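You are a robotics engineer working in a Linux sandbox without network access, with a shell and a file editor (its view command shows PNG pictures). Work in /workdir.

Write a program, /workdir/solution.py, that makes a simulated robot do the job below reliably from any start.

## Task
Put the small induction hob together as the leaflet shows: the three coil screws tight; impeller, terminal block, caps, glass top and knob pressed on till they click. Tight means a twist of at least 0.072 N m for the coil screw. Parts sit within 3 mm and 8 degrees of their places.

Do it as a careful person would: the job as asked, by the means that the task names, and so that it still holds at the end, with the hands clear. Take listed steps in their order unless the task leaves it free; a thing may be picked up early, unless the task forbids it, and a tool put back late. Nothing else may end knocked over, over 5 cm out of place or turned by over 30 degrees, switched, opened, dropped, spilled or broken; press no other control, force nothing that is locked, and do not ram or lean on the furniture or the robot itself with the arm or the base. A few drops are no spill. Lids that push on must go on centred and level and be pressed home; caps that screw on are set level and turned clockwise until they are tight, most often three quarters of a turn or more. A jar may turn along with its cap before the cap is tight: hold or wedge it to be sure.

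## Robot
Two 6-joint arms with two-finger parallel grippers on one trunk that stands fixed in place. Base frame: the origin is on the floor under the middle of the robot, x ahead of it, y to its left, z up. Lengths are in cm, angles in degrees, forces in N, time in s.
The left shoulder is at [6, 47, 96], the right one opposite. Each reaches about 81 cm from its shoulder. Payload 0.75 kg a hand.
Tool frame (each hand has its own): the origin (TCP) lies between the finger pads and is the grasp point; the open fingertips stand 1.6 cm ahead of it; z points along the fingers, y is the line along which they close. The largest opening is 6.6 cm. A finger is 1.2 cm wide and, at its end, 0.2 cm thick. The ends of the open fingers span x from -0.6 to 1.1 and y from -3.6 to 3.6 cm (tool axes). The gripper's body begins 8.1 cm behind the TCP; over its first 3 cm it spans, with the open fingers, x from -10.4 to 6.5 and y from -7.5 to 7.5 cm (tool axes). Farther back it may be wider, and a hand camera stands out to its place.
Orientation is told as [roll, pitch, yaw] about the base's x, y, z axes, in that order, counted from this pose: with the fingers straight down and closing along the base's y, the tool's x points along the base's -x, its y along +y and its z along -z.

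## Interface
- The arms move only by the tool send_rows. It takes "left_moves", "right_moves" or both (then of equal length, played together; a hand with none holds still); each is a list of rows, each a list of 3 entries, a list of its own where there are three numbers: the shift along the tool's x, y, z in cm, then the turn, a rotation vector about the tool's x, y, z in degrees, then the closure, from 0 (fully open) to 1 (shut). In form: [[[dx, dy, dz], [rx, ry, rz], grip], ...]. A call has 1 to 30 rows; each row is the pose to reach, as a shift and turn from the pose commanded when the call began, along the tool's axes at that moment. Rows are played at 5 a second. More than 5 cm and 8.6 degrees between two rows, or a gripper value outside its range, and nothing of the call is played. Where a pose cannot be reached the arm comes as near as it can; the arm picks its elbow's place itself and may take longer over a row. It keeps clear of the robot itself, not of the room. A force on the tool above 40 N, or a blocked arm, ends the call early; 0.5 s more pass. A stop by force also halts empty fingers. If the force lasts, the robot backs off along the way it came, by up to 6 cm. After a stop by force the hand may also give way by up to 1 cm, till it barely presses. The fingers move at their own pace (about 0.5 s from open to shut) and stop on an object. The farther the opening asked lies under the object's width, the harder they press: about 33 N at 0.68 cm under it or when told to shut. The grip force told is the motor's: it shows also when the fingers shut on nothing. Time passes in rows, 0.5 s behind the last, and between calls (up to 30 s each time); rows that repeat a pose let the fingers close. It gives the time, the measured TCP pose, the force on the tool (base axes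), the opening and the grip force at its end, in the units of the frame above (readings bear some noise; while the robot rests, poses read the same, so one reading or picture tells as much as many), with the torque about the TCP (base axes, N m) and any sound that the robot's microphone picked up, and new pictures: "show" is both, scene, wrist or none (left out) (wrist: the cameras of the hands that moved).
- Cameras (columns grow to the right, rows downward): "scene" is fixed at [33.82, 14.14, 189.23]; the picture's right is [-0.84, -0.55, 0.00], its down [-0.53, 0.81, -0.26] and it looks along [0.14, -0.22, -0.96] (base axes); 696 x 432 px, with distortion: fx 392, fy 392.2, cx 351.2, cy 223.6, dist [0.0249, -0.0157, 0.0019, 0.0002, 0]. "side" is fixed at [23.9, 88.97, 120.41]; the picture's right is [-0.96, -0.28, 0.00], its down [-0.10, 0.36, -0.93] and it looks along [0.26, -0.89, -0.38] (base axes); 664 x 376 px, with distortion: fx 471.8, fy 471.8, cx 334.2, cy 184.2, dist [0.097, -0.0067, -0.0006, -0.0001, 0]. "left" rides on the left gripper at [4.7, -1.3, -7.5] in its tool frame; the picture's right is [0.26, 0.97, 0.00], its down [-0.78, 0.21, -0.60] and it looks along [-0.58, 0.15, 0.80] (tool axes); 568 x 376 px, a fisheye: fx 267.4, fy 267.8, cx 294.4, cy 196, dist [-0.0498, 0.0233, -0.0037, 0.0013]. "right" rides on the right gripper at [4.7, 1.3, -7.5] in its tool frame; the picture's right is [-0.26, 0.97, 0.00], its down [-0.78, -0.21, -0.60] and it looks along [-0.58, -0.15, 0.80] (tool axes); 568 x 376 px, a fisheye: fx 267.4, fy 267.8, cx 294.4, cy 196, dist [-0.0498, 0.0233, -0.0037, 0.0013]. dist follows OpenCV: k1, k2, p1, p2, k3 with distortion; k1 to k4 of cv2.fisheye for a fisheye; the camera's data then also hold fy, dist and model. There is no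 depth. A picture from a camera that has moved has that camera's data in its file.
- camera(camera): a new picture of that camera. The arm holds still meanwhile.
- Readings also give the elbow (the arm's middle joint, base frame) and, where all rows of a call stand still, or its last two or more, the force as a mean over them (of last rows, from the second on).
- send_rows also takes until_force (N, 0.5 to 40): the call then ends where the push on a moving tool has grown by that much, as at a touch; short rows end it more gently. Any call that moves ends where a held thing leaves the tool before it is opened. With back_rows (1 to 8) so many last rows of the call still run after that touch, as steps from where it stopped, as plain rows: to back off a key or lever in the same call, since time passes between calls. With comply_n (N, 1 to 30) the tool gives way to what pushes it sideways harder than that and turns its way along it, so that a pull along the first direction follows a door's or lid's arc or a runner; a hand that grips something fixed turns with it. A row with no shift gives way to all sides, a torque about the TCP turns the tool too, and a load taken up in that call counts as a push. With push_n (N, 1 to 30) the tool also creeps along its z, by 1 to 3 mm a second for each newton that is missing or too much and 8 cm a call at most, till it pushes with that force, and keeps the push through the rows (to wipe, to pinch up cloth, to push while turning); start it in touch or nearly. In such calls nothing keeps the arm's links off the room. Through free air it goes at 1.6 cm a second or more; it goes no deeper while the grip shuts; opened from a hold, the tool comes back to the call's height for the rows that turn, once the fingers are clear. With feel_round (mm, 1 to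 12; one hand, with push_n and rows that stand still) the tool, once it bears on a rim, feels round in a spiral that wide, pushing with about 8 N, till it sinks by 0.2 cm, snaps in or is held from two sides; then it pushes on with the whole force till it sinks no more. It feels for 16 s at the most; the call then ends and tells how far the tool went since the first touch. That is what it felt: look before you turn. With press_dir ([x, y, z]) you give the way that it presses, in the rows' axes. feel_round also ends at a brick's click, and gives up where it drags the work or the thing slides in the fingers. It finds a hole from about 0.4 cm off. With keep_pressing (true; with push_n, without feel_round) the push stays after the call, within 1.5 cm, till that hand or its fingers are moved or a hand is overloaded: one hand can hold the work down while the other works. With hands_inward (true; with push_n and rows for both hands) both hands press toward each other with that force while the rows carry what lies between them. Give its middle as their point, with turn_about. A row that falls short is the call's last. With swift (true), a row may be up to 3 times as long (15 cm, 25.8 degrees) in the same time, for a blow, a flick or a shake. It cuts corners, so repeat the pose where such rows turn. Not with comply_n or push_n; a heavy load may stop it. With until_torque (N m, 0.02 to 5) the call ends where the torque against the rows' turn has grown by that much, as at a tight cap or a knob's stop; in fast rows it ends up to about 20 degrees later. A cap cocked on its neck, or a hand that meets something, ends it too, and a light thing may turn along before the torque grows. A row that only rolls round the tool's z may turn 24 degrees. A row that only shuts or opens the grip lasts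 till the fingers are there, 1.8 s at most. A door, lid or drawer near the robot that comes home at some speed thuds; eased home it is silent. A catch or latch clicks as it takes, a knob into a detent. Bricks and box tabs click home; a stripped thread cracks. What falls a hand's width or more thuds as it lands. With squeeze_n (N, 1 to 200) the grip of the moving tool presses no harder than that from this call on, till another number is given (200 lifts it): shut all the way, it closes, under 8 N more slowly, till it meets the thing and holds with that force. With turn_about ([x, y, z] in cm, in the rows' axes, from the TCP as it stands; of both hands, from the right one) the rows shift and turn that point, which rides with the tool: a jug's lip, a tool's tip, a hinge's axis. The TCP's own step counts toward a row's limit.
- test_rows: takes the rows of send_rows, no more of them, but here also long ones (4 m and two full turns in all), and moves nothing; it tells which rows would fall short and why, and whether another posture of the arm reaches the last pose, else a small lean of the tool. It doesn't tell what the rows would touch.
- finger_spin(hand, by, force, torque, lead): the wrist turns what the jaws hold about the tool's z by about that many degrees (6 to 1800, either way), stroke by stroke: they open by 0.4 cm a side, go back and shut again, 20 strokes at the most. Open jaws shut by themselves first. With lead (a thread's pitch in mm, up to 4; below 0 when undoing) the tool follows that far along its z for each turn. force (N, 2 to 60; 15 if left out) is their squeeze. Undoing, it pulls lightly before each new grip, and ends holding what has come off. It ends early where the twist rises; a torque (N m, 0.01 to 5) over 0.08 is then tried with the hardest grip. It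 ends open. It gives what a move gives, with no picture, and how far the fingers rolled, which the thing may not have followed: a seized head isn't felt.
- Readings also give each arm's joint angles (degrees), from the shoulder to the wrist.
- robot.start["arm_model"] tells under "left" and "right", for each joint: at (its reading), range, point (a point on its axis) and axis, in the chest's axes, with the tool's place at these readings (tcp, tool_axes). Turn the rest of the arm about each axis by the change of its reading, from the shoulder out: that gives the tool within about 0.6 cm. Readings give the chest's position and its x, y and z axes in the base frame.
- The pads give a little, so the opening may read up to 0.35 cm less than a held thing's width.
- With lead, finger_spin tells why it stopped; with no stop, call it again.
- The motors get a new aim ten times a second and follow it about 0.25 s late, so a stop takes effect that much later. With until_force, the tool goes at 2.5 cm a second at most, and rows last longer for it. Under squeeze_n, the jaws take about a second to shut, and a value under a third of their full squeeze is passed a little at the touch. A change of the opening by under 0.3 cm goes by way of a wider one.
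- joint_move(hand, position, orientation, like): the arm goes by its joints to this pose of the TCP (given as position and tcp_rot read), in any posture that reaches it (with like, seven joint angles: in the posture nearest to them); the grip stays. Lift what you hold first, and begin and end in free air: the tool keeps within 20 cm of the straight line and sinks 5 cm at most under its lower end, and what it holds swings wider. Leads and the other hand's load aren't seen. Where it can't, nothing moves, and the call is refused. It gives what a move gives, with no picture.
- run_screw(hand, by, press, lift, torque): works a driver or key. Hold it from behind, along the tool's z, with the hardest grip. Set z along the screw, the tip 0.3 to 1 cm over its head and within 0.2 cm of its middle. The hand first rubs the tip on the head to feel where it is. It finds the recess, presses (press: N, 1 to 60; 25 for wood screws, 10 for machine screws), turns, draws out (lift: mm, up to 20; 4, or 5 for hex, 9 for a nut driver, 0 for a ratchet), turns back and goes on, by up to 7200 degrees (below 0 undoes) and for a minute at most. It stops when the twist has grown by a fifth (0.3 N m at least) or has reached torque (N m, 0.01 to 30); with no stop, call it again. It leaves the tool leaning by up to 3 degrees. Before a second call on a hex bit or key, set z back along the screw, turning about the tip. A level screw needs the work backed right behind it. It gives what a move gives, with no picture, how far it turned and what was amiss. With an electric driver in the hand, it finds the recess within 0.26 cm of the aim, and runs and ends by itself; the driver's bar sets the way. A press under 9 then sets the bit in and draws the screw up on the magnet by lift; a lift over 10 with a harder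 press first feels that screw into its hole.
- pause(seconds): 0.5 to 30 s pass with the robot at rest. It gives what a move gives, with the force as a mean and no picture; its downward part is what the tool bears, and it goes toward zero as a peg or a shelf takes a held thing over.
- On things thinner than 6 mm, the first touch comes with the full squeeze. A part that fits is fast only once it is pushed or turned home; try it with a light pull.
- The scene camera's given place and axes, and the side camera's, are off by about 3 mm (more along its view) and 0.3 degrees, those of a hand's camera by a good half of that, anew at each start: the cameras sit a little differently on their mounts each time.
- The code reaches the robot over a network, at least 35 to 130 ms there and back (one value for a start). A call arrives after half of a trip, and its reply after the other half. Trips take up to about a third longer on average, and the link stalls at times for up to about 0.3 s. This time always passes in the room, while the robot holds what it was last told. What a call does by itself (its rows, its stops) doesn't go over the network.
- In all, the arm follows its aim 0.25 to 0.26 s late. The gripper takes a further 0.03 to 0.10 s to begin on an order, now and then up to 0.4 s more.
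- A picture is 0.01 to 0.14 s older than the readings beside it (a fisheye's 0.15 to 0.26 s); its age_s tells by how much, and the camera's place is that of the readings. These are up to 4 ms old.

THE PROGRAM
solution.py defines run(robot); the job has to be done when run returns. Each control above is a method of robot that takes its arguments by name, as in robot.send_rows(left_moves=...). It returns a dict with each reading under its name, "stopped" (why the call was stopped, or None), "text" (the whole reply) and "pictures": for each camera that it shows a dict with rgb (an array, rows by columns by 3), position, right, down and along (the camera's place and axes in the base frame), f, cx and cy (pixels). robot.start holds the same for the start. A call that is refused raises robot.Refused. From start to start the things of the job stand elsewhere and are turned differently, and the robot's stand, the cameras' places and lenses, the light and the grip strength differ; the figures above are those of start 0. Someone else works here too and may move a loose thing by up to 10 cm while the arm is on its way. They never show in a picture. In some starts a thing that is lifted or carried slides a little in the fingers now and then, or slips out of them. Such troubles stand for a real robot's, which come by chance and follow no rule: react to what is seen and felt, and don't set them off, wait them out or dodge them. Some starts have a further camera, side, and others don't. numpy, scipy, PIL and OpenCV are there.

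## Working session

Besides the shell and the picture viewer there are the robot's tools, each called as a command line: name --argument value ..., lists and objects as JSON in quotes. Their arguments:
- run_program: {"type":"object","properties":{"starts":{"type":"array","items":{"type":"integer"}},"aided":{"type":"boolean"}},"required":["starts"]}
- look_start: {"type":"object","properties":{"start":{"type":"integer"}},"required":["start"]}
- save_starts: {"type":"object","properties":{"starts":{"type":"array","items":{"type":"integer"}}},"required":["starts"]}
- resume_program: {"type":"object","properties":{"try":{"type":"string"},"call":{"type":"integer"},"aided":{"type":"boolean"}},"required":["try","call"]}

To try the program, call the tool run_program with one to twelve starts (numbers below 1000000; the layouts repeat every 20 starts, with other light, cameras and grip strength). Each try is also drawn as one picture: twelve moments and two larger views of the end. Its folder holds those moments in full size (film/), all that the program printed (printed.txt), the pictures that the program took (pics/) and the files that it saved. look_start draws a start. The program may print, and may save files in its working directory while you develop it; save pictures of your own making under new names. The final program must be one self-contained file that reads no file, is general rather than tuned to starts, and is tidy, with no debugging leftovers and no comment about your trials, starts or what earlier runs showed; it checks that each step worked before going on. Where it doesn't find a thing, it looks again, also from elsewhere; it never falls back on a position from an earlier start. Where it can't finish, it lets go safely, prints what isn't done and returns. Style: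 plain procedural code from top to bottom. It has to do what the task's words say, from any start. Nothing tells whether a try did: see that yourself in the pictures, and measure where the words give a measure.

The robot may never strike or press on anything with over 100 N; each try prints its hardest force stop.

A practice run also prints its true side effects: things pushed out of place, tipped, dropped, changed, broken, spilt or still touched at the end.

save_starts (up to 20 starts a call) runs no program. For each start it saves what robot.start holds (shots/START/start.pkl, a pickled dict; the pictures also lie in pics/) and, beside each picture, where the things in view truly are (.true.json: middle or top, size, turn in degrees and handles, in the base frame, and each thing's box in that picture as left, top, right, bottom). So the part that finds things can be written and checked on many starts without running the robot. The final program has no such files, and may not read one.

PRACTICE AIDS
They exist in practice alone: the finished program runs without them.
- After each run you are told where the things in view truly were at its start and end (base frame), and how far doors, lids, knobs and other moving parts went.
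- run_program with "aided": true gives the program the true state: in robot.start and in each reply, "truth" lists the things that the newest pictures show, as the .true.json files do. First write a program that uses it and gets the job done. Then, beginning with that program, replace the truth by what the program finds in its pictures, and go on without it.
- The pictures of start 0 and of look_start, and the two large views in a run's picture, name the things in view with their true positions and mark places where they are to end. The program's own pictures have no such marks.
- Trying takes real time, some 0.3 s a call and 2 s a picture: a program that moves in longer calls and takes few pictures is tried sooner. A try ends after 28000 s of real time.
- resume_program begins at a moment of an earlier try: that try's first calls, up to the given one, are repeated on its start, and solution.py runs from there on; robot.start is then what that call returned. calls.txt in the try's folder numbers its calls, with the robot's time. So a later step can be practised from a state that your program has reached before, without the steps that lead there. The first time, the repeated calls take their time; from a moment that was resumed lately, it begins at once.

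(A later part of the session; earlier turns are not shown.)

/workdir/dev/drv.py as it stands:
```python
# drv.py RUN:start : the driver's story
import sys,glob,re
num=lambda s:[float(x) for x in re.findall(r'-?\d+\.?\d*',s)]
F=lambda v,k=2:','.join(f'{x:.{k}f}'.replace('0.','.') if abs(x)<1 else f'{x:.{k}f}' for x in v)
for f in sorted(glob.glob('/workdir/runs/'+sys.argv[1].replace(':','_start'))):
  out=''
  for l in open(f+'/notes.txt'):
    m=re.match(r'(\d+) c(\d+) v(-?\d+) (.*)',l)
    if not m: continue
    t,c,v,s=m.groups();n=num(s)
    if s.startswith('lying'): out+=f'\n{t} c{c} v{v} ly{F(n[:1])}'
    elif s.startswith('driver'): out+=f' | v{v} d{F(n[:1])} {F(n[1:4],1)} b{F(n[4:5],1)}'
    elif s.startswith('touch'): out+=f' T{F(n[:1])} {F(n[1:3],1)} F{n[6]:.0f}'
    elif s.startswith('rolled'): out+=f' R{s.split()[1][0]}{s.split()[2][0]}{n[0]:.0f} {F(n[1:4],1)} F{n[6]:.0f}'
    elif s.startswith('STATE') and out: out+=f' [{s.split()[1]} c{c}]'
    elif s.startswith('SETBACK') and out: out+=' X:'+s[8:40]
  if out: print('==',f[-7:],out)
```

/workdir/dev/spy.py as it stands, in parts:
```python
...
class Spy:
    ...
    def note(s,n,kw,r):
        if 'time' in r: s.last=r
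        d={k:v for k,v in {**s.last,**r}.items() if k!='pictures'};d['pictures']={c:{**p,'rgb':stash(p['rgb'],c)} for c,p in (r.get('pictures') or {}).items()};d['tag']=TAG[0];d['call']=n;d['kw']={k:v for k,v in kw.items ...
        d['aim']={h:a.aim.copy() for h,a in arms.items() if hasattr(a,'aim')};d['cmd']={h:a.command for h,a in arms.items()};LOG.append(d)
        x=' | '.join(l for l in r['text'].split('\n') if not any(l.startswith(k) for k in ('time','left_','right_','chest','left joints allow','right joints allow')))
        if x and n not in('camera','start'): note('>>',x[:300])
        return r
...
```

```bash
cd /workdir && python dev/drv.py '057:3[16]' | sed -E 's/ d\.[0-9]+//g; s/ b-?\.[0-9]//g; s/RFF1[0-9][0-9]/R/g; s/ v[0-9]+//g' | cut -c1-900; grep -v "stations\|slide\|find\|confirm" runs/057_start36/notes.txt | awk '($1>1500 && $1<1545) || $1>2540' | cut -c1-150
```

```text
== start31 
1571 c1088 ly.83 | -.5,.1,7.6 | .1,.2,7.5 | .1,.2,7.4 T5.06 .1,-.1 F7 R -.0,-.1,4.8 F1 | -.0,.1,7.5 T4.78 .1,-.0 F6 R .1,-.0,4.6 F9 | -.2,.1,7.5 T4.67 .1,.0 F6 R -.1,.1,4.5 F12 | -.4,-.1,7.6 T4.59 .1,.1 F6 R -.1,.2,4.4 F6 | -.4,-.0,7.5 T4.50 .1,.1 F6 R -.2,.2,4.4 F6 | -.3,-.0,7.5 T4.47 .1,.1 F6 R -.1,.1,4.3 F5 | -.3,-.0,7.5 T4.62 .1,-.0 F7 R -.2,.1,4.3 F2 | -.3,-.1,7.5 T4.54 .1,-.1 F10 RFT96 -.2,-.0,4.2 F-2 | -.3,-.1,7.5 T4.51 .1,-.1 F6 RTF-22 .1,-.1,4.3 F6 | -.3,-.0,7.5 T4.45 .1,.0 F7 RFT23 .0,-.3,4.2 F3 | -.1,.0,7.5 T4.50 .1,-.1 F6 RTF-22 .2,-.1,4.3 F8 | -.1,-.0,7.5 T4.43 .1,.1 F7 RFT-53 .1,-.1,4.2 F-0 | -.1,-.1,7.5 T4.46 .1,-.1 F9 RTT-43 .1,-.1,4.2 F0 | -.2,-.1,7.5
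1879 c1304 ly.83 [t19 c1304] X:the fingers landed on the base  X:the fingers landed on the base  X:the fingers landed on the base  X:the fingers landed on the base  X:the fingers landed on the base 
== start36 
1721 c1106 ly.87 | -.2,-.2,7.6 | -.2,-.2,7.6 T4.70 .0,.1 F6 R -.1,.1,4.5 F4 | -.2,-.3,7.6 T4.60 .1,.1 F8 R -.0,.1,4.5 F9 | -.2,-.2,7.6 T4.61 -.0,.1 F6 R -.0,.0,4.5 F3 | -.2,-.1,7.5 T4.58 -.0,-.1 F9 R -.0,.0,4.4 F10 | -.2,-.1,7.5 T4.51 .0,-.1 F6 R -.1,.1,4.3 F6 | -.2,-.1,7.6 T4.37 .0,.1 F6 R -.1,.1,4.2 F8 | -.2,-.1,7.6 T4.32 .1,.1 F8 R -.2,.1,4.2 F5 | -.1,-.1,7.5 T4.30 .0,.0 F7 RFT-28 .1,-.1,4.2 F-4 | -.2,-.1,7.5 T4.41 .1,-.0 F6 RTT-104 .1,-.1,4.2 F1 | -.2,-.1,7.5
1944 c1251 ly.85 [t19 c1251]
1948 c1253 ly.87 | -.4,.1,7.6 | -.4,.0,7.7 T4.68 .1,-.1 F7 R -.1,.1,4.5 F6 | -.4,.1,7.7 T4.62 .0,-.1 F10 R -.2,.0,4.4 F11 | -.2,.1,7.7 T4.56 .0,.1 F6 R -.2,.1,4.4 F10 | -.2,.1,7.6 T4.57 -.0,.2 F6 R -.2,.1,4.4 F9 | -.1,.1,7.6 T4.48 .0,.0 F7 R -.1,.0,4.3 F4 | -.1,.1,7.6 T4.40 -.0,.1 F6 R -.1,.0,4.3 F4 | -.1,.1,7.6 T4.40 .0,.1 F6 R .0,.0,4.2 F6 | -.2,.0,7.6 T4.32 .0,.0 F7 RFT-29 .1,-.1,4.1 F2 | -.2,.1,7.6 T4.37 -.0,.0 F6 RTT-106 .0,-.0,4.2 F7 | -.3,.0,7.6
2178 c1392 ly.85 [t20 c1392]
2251 c1438 ly.86 | -.3,.1,7.6 | -.3,.1,7.6 T4.84 .1,-.1 F6 R -.2,-.0,4.7 F-1 | -.2,.1,7.6 T4.72 .1,-.1 F8 R -.1,.1,4.6 F3 | -.2,.1,7.6 T4.78 .1,-.2 F2 R -.1,.1,4.5 F9 | -.1,.1,7.6 T4.58 .1,-.1 F10 R -.0,.1,4.5 F6 | -.1,.1,7.6 T4.53 .1,-.1 F3 R .1,.1,4.3 F6 | -.2,.1,7.6 T4.42 .1,-.1 F12 R -.1,.0,4.3 F4 | -.2,.0,7.6 T4.39 .0,.1 F10 R -.1,.1,4.2 F5 | -.2,.0,7.6 T4.35 .1,-.0 F8 R -.1,.1,4.2 F5 | -.2,.1,7.6 T4.25 .1,-.1 F9 RFT-28 .1,-.1,4.1 F-0 | -.2,.1,7.5 T4.26 .1,.1 F7 RTT-106 .1,.0,4.2 F0 | -.2,.1,7.5
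2510 c1611 ly.86 [t21 c1611] X:the sensor holder has slid in th X:the sensor holder has slid in th [t22 c1787] X:the fingers missed the heat sens X:stopped in row 1 (right hand): t X:stopped in row 2 (right hand): t X:stopped in row 2 (right hand): t X:the fingers missed the heat sens
1505 c968 v153 refit screw 0.65 [-0.01 -0. 0.01 0.18 0.06 0. ]
1505 c968 v153 sits 0.75 [-0.01 -0. 0.01 0.18 0.06 0. ]
1505 c968 v153 STATE t17 02:54:24 cpu 144
1505 c968 v153 ---- screw right 14 0.86
1510 c970 v154 refit screw 0.72 [ 0.06 -0.09 -0. 0. -0. 0. ]
1515 c975 v154 at grasp [ 0.02 -0.01 0.01] [-3. -1.8 1.6]
1516 c976 v154 soft 0.86 3.5
1517 c977 v154 closed [ 0. 0.12 -0.03] 0.86
1525 c980 v155 in hand 0.41 [-0.01 0. 0.01 0. 0.02 0. ] far 0.01 [-0.06 -0. 0.1 0. 0.74 -0. ]
1527 c982 v156 in hand 0.29 [0.01 0. 0.01 0. 0.05 0. ] far -0.0 [-0.06 0. 0.13 0. 1.69 -0. ]
1544 c997 v156 lowered 3.03 [ 0.12 -0.01 -0.25] [-5.2 -4.1 9.7]
1544 c997 v156 SETBACK the screw is not seen in the hand 
2545 c1631 v223 refit sensor holder 0.69 [ 0.18 -0.25 0. -0. -0. -0. ]
2553 c1639 v223 at grasp [-0.08 0.03 -0.17] [ 3. -0.9 -3.7]
2554 c1640 v223 soft 1.59 3.6
2555 c1641 v223 closed [-0.04 0.02 -0.08] 1.51
2565 c1645 v224 in hand 0.74 [-0.24 -0.02 -0.08 -0. -0.63 -0. ] far 0.04 [-0.17 -0.01 -0.25 -0.01 -2.71 0. ]
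2567 c1647 v225 in hand 0.77 [ 0. -0.01 -0. -0.01 -0.24 0. ] far -0.0 [ 0.01 -0.01 -0.02 -0.01 -0.86 0. ]
2567 c1647 v225 room [-0.25] 0.3916307121636636
2581 c1657 v225 lowered 2.31 [0.11 0.13 0.02] [-5.4 0.2 8.2]
2581 c1657 v225 SETBACK the sensor holder has slid in the fingers 
2637 c1692 v237 ---- sensor holder right 30 3.14
2653 c1694 v238 refit sensor holder 0.66 [ 0.18 -0.2 0. 0. -0. -0. ]
2660 c1702 v238 at grasp [ 0.1 0.01 -0.05] [ 3.8 0.7 -2.5]
2662 c1703 v238 soft 1.57 7.2
2663 c1704 v238 closed [-0.02 -0.03 -0.05] 1.51
2673 c1708 v239 in hand 0.73 [-0.24 -0.02 -0.08 0.03 -0.67 -0. ] far 0.06 [-0.16 -0.01 -0.28 0.03 -3.15 -0. ]
2675 c1710 v240 in hand 0.72 [ 0.01 -0. -0.03 0.01 -0.74 -0. ] far 0.04 [ 0.05 0. -0.12 0.01 -2.32 -0. ]
2675 c1710 v240 room [-0.23] 0.47321376557118056
2689 c1720 v240 lowered 1.0 [0.13 0.02 0.01] [-7.3 -2.5 6. ]
2689 c1720 v240 SETBACK the sensor holder has slid in the fingers 
2745 c1755 v252 ---- sensor holder right 30 3.14
2760 c1757 v253 refit sensor holder 0.65 [ 0.18 -0.15 0. -0. -0. -0. ]
2766 c1763 v253 at grasp [0.04 0.06 0.06] [-0.8 0.4 1.8]
2768 c1764 v253 soft 1.57 7.2
2769 c1765 v253 closed [-0. 0.09 -0.01] 1.51
2778 c1769 v254 in hand 0.72 [-0.18 -0.03 -0.07 0.01 -0.62 -0. ] far 0.03 [-0.13 -0.02 -0.2 0. -2.59 -0. ]
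2780 c1771 v255 in hand 0.68 [ 0.01 -0. -0.02 -0.01 -0.52 0. ] far 0.02 [ 0.03 -0. -0.08 -0.02 -1.88 0. ]
2780 c1771 v255 room [-0.15] 0.4627832005844803
2789 c1781 v255 lowered 3.93 [ 0.04 -0. 0.26] [-1.6 -1.2 6.7]
2793 c1782 v255 seated [0.08 0.05 0.26]
2798 c1787 v256 refit sensor holder 0.82 [-0.02 0.03 0.06 -1.27 -0.92 0. ]
2798 c1787 v256 sits 0.92 [-0.02 0.03 0.06 -1.27 -0.92 0. ]
2798 c1787 v256 STATE t22 03:21:54 cpu 193
2798 c1787 v256 ---- heat sensor right 30 3.15
2805 c1789 v257 refit heat sensor 0.71 [ 0.07 0.02 0. 0. -0. 0. ]
2810 c1794 v257 at grasp [-0.45 -0.08 -0.03] [-12.8 -5.7 16.3]
2815 c1795 v257 soft 2.05 8.1
2816 c1796 v257 closed [-0.27 -0.27 -0.05] 1.92
2816 c1796 v257 SETBACK the fingers missed the heat sensor 
2821 c1801 v257 >> stops so far: 1, the hardest at 40 N | stopped in row 1 (right hand): the force on the tool passed its limit at 40 N (the readings 
2822 c1801 v257 SETBACK stopped in row 1 (right hand): the force on the tool passed its limit at 40 N (the readings are from after the stop); the comm
2822 c1802 v257 >> stops so far: 1, the hardest at 40 N
2823 c1803 v257 >> stops so far: 1, the hardest at 40 N
2825 c1804 v257 >> stops so far: 1, the hardest at 40 N
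2826 c1805 v257 >> stops so far: 1, the hardest at 40 N
2827 c1806 v257 >> stops so far: 1, the hardest at 40 N
2828 c1807 v257 >> stops so far: 1, the hardest at 40 N
2830 c1808 v257 >> stops so far: 1, the hardest at 40 N
2831 c1809 v257 >> stops so far: 1, the hardest at 40 N
2832 c1810 v257 >> stops so far: 1, the hardest at 40 N
2833 c1811 v257 >> stops so far: 1, the hardest at 40 N
2835 c1812 v257 >> stops so far: 1, the hardest at 40 N
2838 c1813 v257 >> stops so far: 1, the hardest at 40 N
2841 c1814 v257 >> stops so far: 1, the hardest at 40 N
2842 c1815 v258 >> stops so far: 1, the hardest at 40 N
2844 c1816 v258 >> stops so far: 1, the hardest at 40 N
2845 c1817 v259 >> stops so far: 1, the hardest at 40 N
2847 c1818 v259 >> stops so far: 1, the hardest at 40 N
2848 c1819 v260 >> stops so far: 1, the hardest at 40 N
2851 c1820 v260 >> stops so far: 1, the hardest at 40 N
2851 c1821 v261 >> stops so far: 1, the hardest at 40 N
2854 c1822 v261 >> stops so far: 1, the hardest at 40 N
2855 c1823 v262 >> stops so far: 1, the hardest at 40 N
2857 c1824 v262 >> stops so far: 1, the hardest at 40 N
2858 c1825 v263 >> stops so far: 1, the hardest at 40 N
2861 c1826 v263 >> stops so far: 1, the hardest at 40 N
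2864 c1827 v263 >> stops so far: 1, the hardest at 40 N
2865 c1828 v264 >> stops so far: 1, the hardest at 40 N
2867 c1829 v264 >> stops so far: 1, the hardest at 40 N
2868 c1830 v265 >> stops so far: 1, the hardest at 40 N
2870 c1831 v265 >> stops so far: 1, the hardest at 40 N
2871 c1832 v266 >> stops so far: 1, the hardest at 40 N
2874 c1833 v266 >> stops so far: 1, the hardest at 40 N
2874 c1834 v267 >> stops so far: 1, the hardest at 40 N
2877 c1835 v267 >> stops so far: 1, the hardest at 40 N
2878 c1836 v268 >> stops so far: 1, the hardest at 40 N
2880 c1837 v268 >> stops so far: 1, the hardest at 40 N
2881 c1837 v269 ---- heat sensor right 30 3.17
2881 c1838 v269 >> stops so far: 1, the hardest at 40 N
2894 c1839 v269 >> stops so far: 1, the hardest at 40 N
2894 c1839 v270 refit heat sensor 0.71 [-0.06 -0.17 -0. -0. -0. 0. ]
2894 c1840 v270 >> stops so far: 1, the hardest at 40 N
2896 c1841 v270 >> stops so far: 1, the hardest at 40 N
2897 c1842 v270 >> stops so far: 1, the hardest at 40 N
2898 c1843 v270 >> stops so far: 1, the hardest at 40 N
2898 c1844 v270 >> stops so far: 1, the hardest at 40 N
2899 c1844 v270 at grasp [-1.25 -0.01 -0.29] [-12.8 -6.4 14.4]
2899 c1845 v270 >> stops so far: 1, the hardest at 40 N
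2905 c1845 v270 soft 1.38 8.1
2905 c1846 v270 >> stops so far: 2, the hardest at 40 N | stopped in row 2 (right hand): the force on the tool passed its limit at 40 N (the readings 
2906 c1846 v270 SETBACK stopped in row 2 (right hand): the force on the tool passed its limit at 40 N (the readings are from after the stop); the comm
2906 c1847 v270 >> stops so far: 2, the hardest at 40 N
2907 c1848 v270 >> stops so far: 2, the hardest at 40 N
2908 c1849 v270 >> stops so far: 2, the hardest at 40 N
2909 c1850 v270 >> stops so far: 2, the hardest at 40 N
2910 c1851 v270 >> stops so far: 2, the hardest at 40 N
2911 c1852 v270 >> stops so far: 2, the hardest at 40 N
2913 c1853 v270 >> stops so far: 2, the hardest at 40 N
2914 c1854 v270 >> stops so far: 2, the hardest at 40 N
2915 c1855 v270 >> stops so far: 2, the hardest at 40 N
2916 c1856 v270 >> stops so far: 2, the hardest at 40 N
2919 c1857 v270 >> stops so far: 2, the hardest at 40 N
2922 c1858 v270 >> stops so far: 2, the hardest at 40 N
2923 c1859 v271 >> stops so far: 2, the hardest at 40 N
2925 c1860 v271 >> stops so far: 2, the hardest at 40 N
2926 c1861 v272 >> stops so far: 2, the hardest at 40 N
2928 c1862 v272 >> stops so far: 2, the hardest at 40 N
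2929 c1863 v273 >> stops so far: 2, the hardest at 40 N
2932 c1864 v273 >> stops so far: 2, the hardest at 40 N
2933 c1865 v274 >> stops so far: 2, the hardest at 40 N
2935 c1866 v274 >> stops so far: 2, the hardest at 40 N
2936 c1867 v275 >> stops so far: 2, the hardest at 40 N
2938 c1868 v275 >> stops so far: 2, the hardest at 40 N
2939 c1869 v276 >> stops so far: 2, the hardest at 40 N
2942 c1870 v276 >> stops so far: 2, the hardest at 40 N
2945 c1871 v276 >> stops so far: 2, the hardest at 40 N
2946 c1872 v277 >> stops so far: 2, the hardest at 40 N
2948 c1873 v277 >> stops so far: 2, the hardest at 40 N
2949 c1874 v278 >> stops so far: 2, the hardest at 40 N
2952 c1875 v278 >> stops so far: 2, the hardest at 40 N
2952 c1876 v279 >> stops so far: 2, the hardest at 40 N
2955 c1877 v279 >> stops so far: 2, the hardest at 40 N
2956 c1878 v280 >> stops so far: 2, the hardest at 40 N
2958 c1879 v280 >> stops so far: 2, the hardest at 40 N
2959 c1880 v281 >> stops so far: 2, the hardest at 40 N
2961 c1881 v281 >> stops so far: 2, the hardest at 40 N
2962 c1881 v282 ---- heat sensor right 30 3.18
2962 c1882 v282 >> stops so far: 2, the hardest at 40 N
2975 c1883 v282 >> stops so far: 2, the hardest at 40 N
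2976 c1883 v283 refit heat sensor 0.69 [ 0.06 -0.01 0. 0. -0. 0. ]
2976 c1884 v283 >> stops so far: 2, the hardest at 40 N
2977 c1885 v283 >> stops so far: 2, the hardest at 40 N
2978 c1886 v283 >> stops so far: 2, the hardest at 40 N
2979 c1887 v283 >> stops so far: 2, the hardest at 40 N
2980 c1888 v283 >> stops so far: 2, the hardest at 40 N
2981 c1888 v283 at grasp [-0.82 -0.11 -0.19] [-12.4 -6.7 13.2]
2981 c1889 v283 >> stops so far: 2, the hardest at 40 N
2987 c1889 v283 soft 2.11 8.3
2987 c1890 v283 >> stops so far: 3, the hardest at 40 N | stopped in row 2 (right hand): the force on the tool passed its limit at 40 N (the readings 
2988 c1890 v283 SETBACK stopped in row 2 (right hand): the force on the tool passed its limit at 40 N (the readings are from after the stop); the comm
2988 c1891 v283 >> stops so far: 3, the hardest at 40 N
2990 c1892 v283 >> stops so far: 3, the hardest at 40 N
2991 c1893 v283 >> stops so far: 3, the hardest at 40 N
2992 c1894 v283 >> stops so far: 3, the hardest at 40 N
2993 c1895 v283 >> stops so far: 3, the hardest at 40 N
2994 c1896 v283 >> stops so far: 3, the hardest at 40 N
2995 c1897 v283 >> stops so far: 3, the hardest at 40 N
2996 c1898 v283 >> stops so far: 3, the hardest at 40 N
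2997 c1899 v283 >> stops so far: 3, the hardest at 40 N
2999 c1900 v283 >> stops so far: 3, the hardest at 40 N
3000 c1901 v283 >> stops so far: 3, the hardest at 40 N
3004 c1902 v283 >> stops so far: 3, the hardest at 40 N
3006 c1903 v283 >> stops so far: 3, the hardest at 40 N
3007 c1904 v284 >> stops so far: 3, the hardest at 40 N
3009 c1905 v284 >> stops so far: 3, the hardest at 40 N
3010 c1906 v285 >> stops so far: 3, the hardest at 40 N
3012 c1907 v285 >> stops so far: 3, the hardest at 40 N
3013 c1908 v286 >> stops so far: 3, the hardest at 40 N
3016 c1909 v286 >> stops so far: 3, the hardest at 40 N
3016 c1910 v287 >> stops so far: 3, the hardest at 40 N
3019 c1911 v287 >> stops so far: 3, the hardest at 40 N
3020 c1912 v288 >> stops so far: 3, the hardest at 40 N
3022 c1913 v288 >> stops so far: 3, the hardest at 40 N
3023 c1914 v289 >> stops so far: 3, the hardest at 40 N
3026 c1915 v289 >> stops so far: 3, the hardest at 40 N
3029 c1916 v289 >> stops so far: 3, the hardest at 40 N
3030 c1917 v290 >> stops so far: 3, the hardest at 40 N
3032 c1918 v290 >> stops so far: 3, the hardest at 40 N
3033 c1919 v291 >> stops so far: 3, the hardest at 40 N
3036 c1920 v291 >> stops so far: 3, the hardest at 40 N
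3036 c1921 v292 >> stops so far: 3, the hardest at 40 N
3039 c1922 v292 >> stops so far: 3, the hardest at 40 N
3040 c1923 v293 >> stops so far: 3, the hardest at 40 N
3042 c1924 v293 >> stops so far: 3, the hardest at 40 N
3043 c1925 v294 >> stops so far: 3, the hardest at 40 N
3045 c1926 v294 >> stops so far: 3, the hardest at 40 N
3046 c1926 v295 ---- heat sensor right 30 3.18
3046 c1927 v295 >> stops so far: 3, the hardest at 40 N
3058 c1928 v295 >> stops so far: 3, the hardest at 40 N
3059 c1928 v296 refit heat sensor 0.72 [ 0.08 -0.02 0. 0. -0. 0. ]
3059 c1929 v296 >> stops so far: 3, the hardest at 40 N
3061 c1930 v296 >> stops so far: 3, the hardest at 40 N
3062 c1931 v296 >> stops so far: 3, the hardest at 40 N
3062 c1932 v296 >> stops so far: 3, the hardest at 40 N
3063 c1933 v296 >> stops so far: 3, the hardest at 40 N
3064 c1933 v296 at grasp [-0.55 -0.07 -0.12] [-9.2 -4.9 11. ]
3064 c1934 v296 >> stops so far: 3, the hardest at 40 N
3070 c1934 v296 soft 2.38 5.4
3070 c1935 v296 >> stops so far: 3, the hardest at 40 N
3071 c1935 v296 closed [-0.46 -0.07 -0.09] 2.24
3071 c1935 v296 SETBACK the fingers missed the heat sensor 
```

```bash
cd /workdir && sed -i "s/'left joints allow','right joints allow')/'left joints allow','right joints allow','stops so far')/" dev/spy.py; python dev/show.py 057:36 4 150 3 223 224 225 256 257 270 155 156
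```

```text
(no output)
```

View /tmp/a.png

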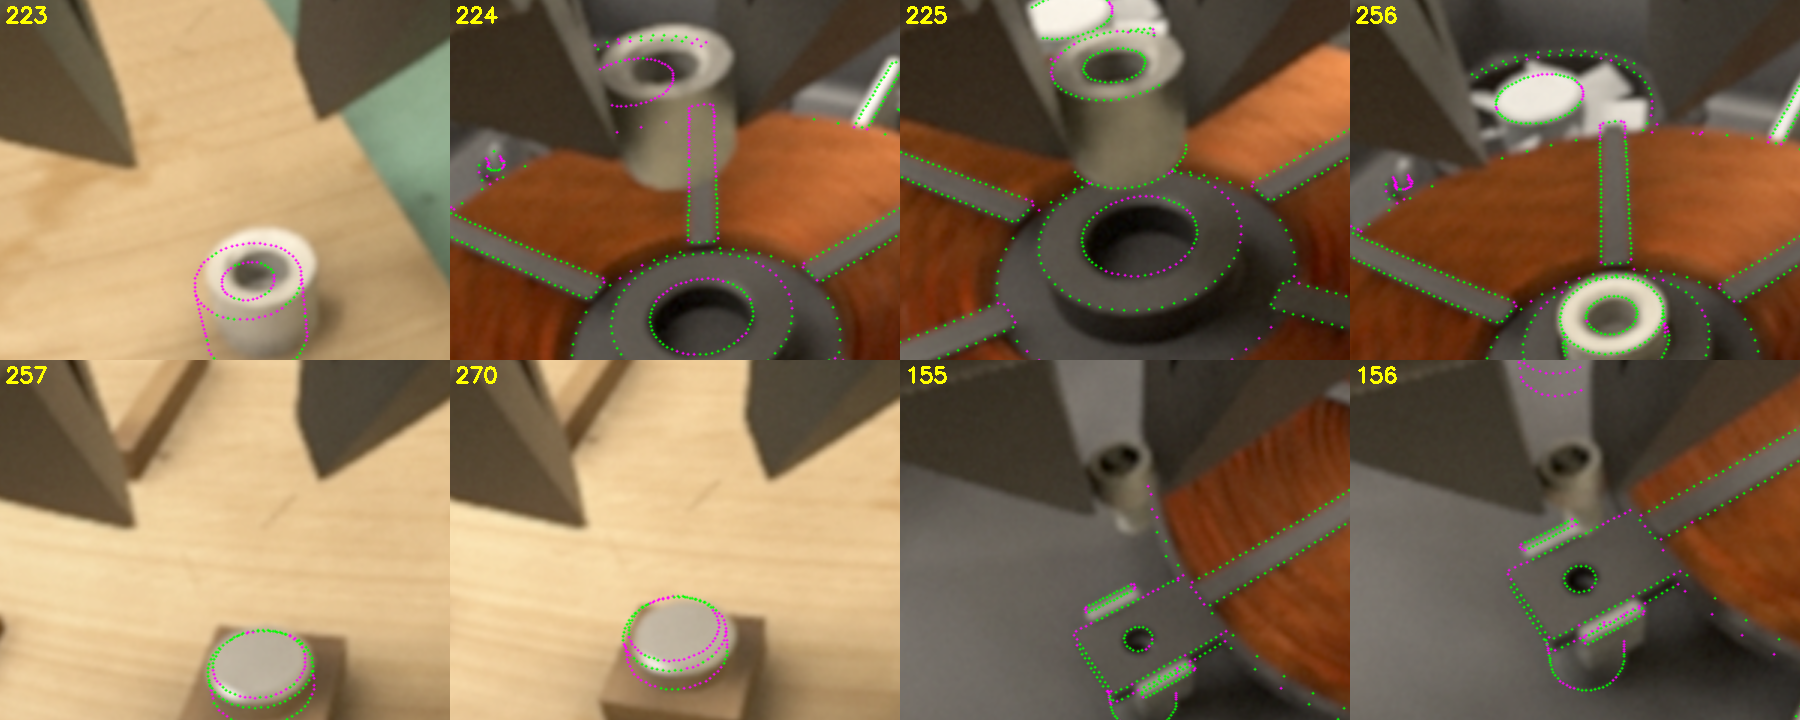

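```bash
cd /workdir && cat src/e_survey.py
```

```text
# ----------------------------------------------------------------------------
# Finding things
# ----------------------------------------------------------------------------

bench = SimpleNamespace(board=None, base=None, glass=None, things=[], rests=[], stations={}, catches=0)

# The share of a thing's edges and colour that must be seen for it to count as found.
SURE = 0.38


def thing_at(shape, pose, name=None):
    return SimpleNamespace(name=name, shape=shape, pose=pose)


def level():
    return bench.board.pose[2, 3]


def rest_pose(arm):
    return hand_at(arm.shoulder + (27, 0, 2), 0)


def find_board(view):
    """The board as the scene camera shows it; the size of the coil's disc tells its height."""
    middle = (arms["left"].shoulder + arms["right"].shoulder) / 2 + (48, 0, 0)
    discs = [best_match(COIL[:1], [view], middle - (0, 0, drop), (30, 60), [0], 0.4) for drop in np.arange(3, 40, 1.5)]
    middle[2] = max(discs, key=lambda disc: disc[0])[1][2, 3] - 1
    rough = best_match(BOARD, [view], middle, 25, np.arange(-90, 90), 0.7)[1]
    boards = [best_match(BOARD, [view], rough[:3, 3] + (0, 0, rise), 4, yaw_of(rough) + np.arange(-2, 2.2, 0.5), 0.35)
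              for rise in np.arange(-4, 4.1, 0.5)]
    return thing_at(BOARD, max(boards, key=lambda board: board[0])[1])


def viewpoint(arm, place, swing, height=11):
    """A pose from which a hand's camera sees a place, facing by a swing beside the way from the shoulder."""
    way = place[:2] - arm.shoulder[:2]
    tip = way - polar(6, bearing(way) + swing)
    lean = np.clip((norm(tip) - 48) * 1.5, -10, 14)
    tip = arm.shoulder[:2] + polar(min(norm(tip), 60), bearing(tip))
    return hand_at((*tip, level() + height), bearing(way) + swing, lean)


def board_viewpoints(arm, swing):
    """Poses from which a hand's camera covers its half of the board, from the outer end inward."""
    side = np.sign(arm.shoulder[1])
    return [viewpoint(arm, carry(bench.board.pose, (x, side * y, 0)), side * swing * (-1) ** number, 11 if number else 17)
            for number, (x, y) in enumerate(((-9, 38), (9, 36), (8, 21), (-9, 24), (-10, 8), (4, 4)))]


def working_viewpoints(arm):
    """Poses over the near side of the board in which the wrist is rolled and leaned as it is at work."""
    side = np.sign(arm.shoulder[1])
    poses = []
    for y, swing, lean in (9, 0, 30), (11, 60, 25), (12, 135, 0), (14, -60, 25), (22, -135, 0), (36, -90, 0):
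        place = carry(bench.board.pose, (-9, side * y, 10.5))
        poses.append(hand_at(place, bearing(place - arm.shoulder) - side * swing, lean))
    return poses


def look_from(arm, poses):
    """Pictures from each of these poses above the things."""
    arm.grip = 0.0
    travel({arm.name: poses[0]})
    views = [look(arm)]
    for pose in poses[1:]:
        go(arm, pose)
        views.append(look(arm))
    return views


def look_over(swing=18):
    return [view for arm in arms.values() for view in look_from(arm, board_viewpoints(arm, swing))]


def features_of(view):
    """Distinct spots in a picture laid flat on the board: their places there, rays and descriptions."""
    cell = 0.13
    corner = (*(view.pose[:2, 3] + 15 * view.pose[:2, 2] - 32), level())
    grid = grid_of(corner, (500, 500), cell)
    pixels = project(view, grid)
    usable = (sample(view.free, pixels) > 0.9) & (norm(grid - view.pose[:3, 3], axis=-1) < 42)
    grey = np.sqrt(sample(view.image, pixels, cv2.INTER_CUBIC).mean(-1).clip(0, 2)) * 180
    spots, descriptions = cv2.SIFT_create(1500, contrastThreshold=0.006).detectAndCompute(
        grey.astype(np.uint8), cv2.erode(usable.astype(np.uint8), np.ones((9, 9))))
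    places = np.array([(spot.pt[1], spot.pt[0], 0) for spot in spots]) * cell + corner
    return places, carry(inv(view.pose), places), descriptions


def align_arms(views):
    """Fit the arms' errors so that the rays to each spot that two pictures share meet; gives the spots."""
    features = [features_of(view) for view in views]
    numbers, rays = [], []
    for (i, first), (j, second) in itertools.combinations(enumerate(features), 2):
        near = (cdist(first[0], second[0]) < 8).astype(np.uint8)
        for best, *rest in filter(None, cv2.BFMatcher().knnMatch(first[2], second[2], 2, near)):
            if rest and best.distance < min(0.7 * rest[0].distance, 220):
                numbers.append((i, j))
                rays.append((first[1][best.queryIdx], second[1][best.trainIdx]))
    numbers, rays = np.transpose(numbers), np.swapaxes(rays, 0, 1)

    def crossings():
        poses = np.array([view.pose for view in views])[numbers]
        (a, b), (u, v) = poses[..., :3, 3], np.einsum("knij,knj->kni", poses[..., :3, :3], rays)
        normal = np.cross(u, v)
        size = norm(normal, axis=1)
        return ((b - a) * normal).sum(1) / size, a + u * ((np.cross(b - a, v) * normal).sum(1) / size ** 2)[:, None]

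    def misfit(errors, weights):
        set_errors(errors, views)
        return np.r_[crossings()[0] * weights, errors / np.tile(ERROR_SPREAD, 2)]

    errors = np.r_[arms["left"].errors, arms["right"].errors]
    for scale in (2, 1, 0.5, 0.3, 0.15, 0.1, 0.06, 0.06):
        weights = 1 / np.hypot(scale, crossings()[0])
        errors = least_squares(misfit, errors, args=(weights ** 2 * scale,), method="lm", ftol=1e-2).x
        set_errors(errors, views)
    gaps, spots = crossings()
    heights = spots[abs(gaps) < 0.08, 2]
    votes = (abs(heights - heights[:, None]) < 0.2).sum(1) * np.exp(-0.5 * (heights - level()) ** 2)
    bench.board.pose[2, 3] = heights[votes.argmax()]


def set_errors(numbers, views):
    for arm, errors in zip(arms.values(), numbers[:30].reshape(2, 15)):
        arm.errors = errors.copy()
    for view in views:
        place_view(view)


def calibrate(views, things, widths):
    """Fit both arms' errors, the board's height and the things' places to all the pictures at once."""
    starts = [thing.pose for thing in things]

    def arrange(numbers):
        set_errors(numbers, views)
        for thing, start, (x, y, yaw) in zip(things, starts, numbers[31:].reshape(-1, 3)):
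            thing.pose = start @ shift(x, y, numbers[30]) @ turn(z=yaw)

    numbers = np.r_[arms["left"].errors, arms["right"].errors, np.zeros(1 + 3 * len(things))]
    arrange(numbers)
    for view in views:
        mask_view(view)
    sightings = [sighting(view, thing, things) for view in views for thing in things] + [finger_sighting(view) for view in views]
    adjust(sightings, arrange, np.r_[ERROR_SPREAD, ERROR_SPREAD, np.ones(len(numbers) - 30)], widths, numbers)
    return support_of(sightings)


def blank_out(views, things):
    """Copies of the views in which these things are masked."""
    corners = np.array(list(itertools.product((1, -1), repeat=2)))[:, None]
    copies = []
    for view in views:
        free = view.free.copy()
        for thing in things:
            for solid in thing.shape:
                plan = corners * (solid.hx - solid.corner, solid.hy - solid.corner) + polar(solid.corner + 0.2, np.arange(0, 360, 20)).T
                plan = np.vstack([carry(turn(z=solid.yaw), np.insert(plan.reshape(-1, 2), 2, 0, axis=1))[:, :2] + solid[:2], outline(solid)[0]])
                points = carry(thing.pose, np.vstack([np.insert(plan, 2, z, axis=1) for z in (solid.z0, solid.z1)]))
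                points = points[(points - view.pose[:3, 3]) @ view.pose[:3, 2] > 0]
                if len(points):
                    cv2.fillConvexPoly(free, cv2.convexHull(project(view, points).round().astype(np.int32)), 0)
        copies.append(SimpleNamespace(**{**vars(view), "free": free}))
    return copies


def tint_map(tint, views, places, height):
    """How well the colour at a height above each place fits a tint, from 0 to 1."""
    board = np.dstack(plan_view(views, places[::4, ::4] * (1, 1, 0), level())[2:])
    board = np.median(board[board.min(-1) >= min(0.1, board.min(-1).max())], axis=0)
    colour = cv2.blur(np.dstack(plan_view(views, places, height)[2:]), (3, 3))
    return np.clip(np.log((colour + 0.02) / (board + 0.02)) @ tint, 0, 1)


def nearest_views(views, place, count=5):
    """The views that show a place from closest by."""
    def remoteness(view):
        return norm(view.pose[:3, 3] - place) + 20 * (1 - sample(view.free, project(view, place[None, None]))[0, 0])

    return sorted(views, key=remoteness)[:count]


def find(name, shape, views, middle, reach, feet, count):
    """The likeliest poses for things of a kind that stand within reach of the middle, at one of these heights."""
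    kind = KINDS[name]
    size = max(norm(solid[:2]) + max(solid.hx, solid.hy) for solid in shape if "t" in solid.use)
    cell = min(0.08 + 0.03 * size, 0.4)
    yaws = np.linspace(0, kind.period, int(np.radians(kind.period) * size / cell / 1.5) + 1, endpoint=False)
    guesses = []
    for foot in feet:
        scores, places = match(shape, views, np.r_[middle[:2], level() + foot], reach, yaws, cell)
        fit = np.ones(places.shape[:2])
        if kind.tint:
            fit = 0.4 + 0.6 * tint_map(kind.tint, views, places, shape[0].z1)
        best = scores.max(0) * fit
        for _ in range(3 + count):
            i, j = np.unravel_index(best.argmax(), best.shape)
            for flip in (0, kind.period / 2) if name in ("base", "fan frame") else (0,):
                thing = thing_at(shape, shift(*places[i, j]) @ turn(z=yaws[scores[:, i, j].argmax()] + flip))
                support = refit(thing, nearest_views(views, places[i, j]), FLAT * (1, 1, 1, 1, 1, bool(kind.period) + 1e-4))
                guesses.append((0.6 * support * fit[i, j] + 0.4 * best[i, j], thing.pose))
            best[norm(places - places[i, j], axis=-1) < 1.2] = -1
    guesses.sort(key=lambda guess: -guess[0])
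    note("find", name, np.array([sureness for sureness, _ in guesses[:count + 1]]), *[pose[:3, 3] for _, pose in guesses[:count]])
    return [pose for sureness, pose in guesses[:count] if sureness > SURE]


def locate(things, views):
    """Find things on the board, kind by kind, each in what the earlier ones leave in view; gives those that are missing."""
    missing = []
    for name, alike in itertools.groupby(things, lambda thing: thing.name):
        alike = list(alike)
        reach = abs(bench.board.pose[:2, :2]) @ BOARD[0][2:4] - 1.2
        poses = find(name, alike[0].shape, views, bench.board.pose[:3, 3], reach, KINDS[name].feet, len(alike))
        for thing, pose in zip(alike, poses):
            thing.pose = pose
        missing += alike[len(poses):]
        views = blank_out(views, alike[:len(poses)])
    return missing


def locate_surely(things, views):
    """Find things in these views and, if need be, in more from elsewhere."""
    for swing in (-18, 45):
        if not locate(things, views):
            return
        views += look_over(swing)
    missing = locate(things, views)
    if missing:
        raise Setback(f"the {missing[0].name} is nowhere to be seen")


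def square_up():
    """Of the turns at which a part looks the same, take the one nearest to how the base was laid out."""
    for thing in bench.things:
        period, askew = KINDS[thing.name].period, yaw_of(inv(bench.home) @ thing.pose)
        thing.pose = thing.pose @ turn(z=(wrap(askew, period) if period else 0) - askew)


def survey():
    """Look the board over with all cameras, learn the arms' errors, and find every thing."""
    for arm in arms.values():
        go_through({arm.name: [shift(z=4) @ aimed(arm), rest_pose(arm)]})
    bench.board = find_board(look())
    views = [view for arm in arms.values() for view in look_from(arm, board_viewpoints(arm, 18) + working_viewpoints(arm))]
    align_arms(views)
    yaws = yaw_of(bench.board.pose) + np.arange(-1.5, 1.6, 0.5)
    bench.board.pose = best_match(BOARD, views, bench.board.pose[:3, 3], 2.5, yaws, 0.3)[1]
    things = [thing_at(kind.shape, None, name) for name, kind in KINDS.items() for _ in range(COUNTS.get(name, 1))]
    locate_surely(things[:3], views)
    for widths in (5, 5, 4, 4, 3, 3, 2, 2, 1.5, 1.5, 1), (2, 2, 1.5, 1.5, 1, 1, 1):
        calibrate(views, [bench.board, *things[:3]], widths)
    locate_surely(things, views)
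    calibrate(views, [bench.board, *things], (2, 1.5, 1, 1))
    bench.things = things
    bench.glass, bench.base, bench.driver = (thing for thing in things if thing.name in ("glass top", "base", "screwdriver"))
    bench.home, bench.driver_home = bench.base.pose, bench.driver.pose
    square_up()
    bench.rests = [thing_at(KINDS[thing.name].rest, thing.pose) for thing in things if KINDS[thing.name].rest]
```

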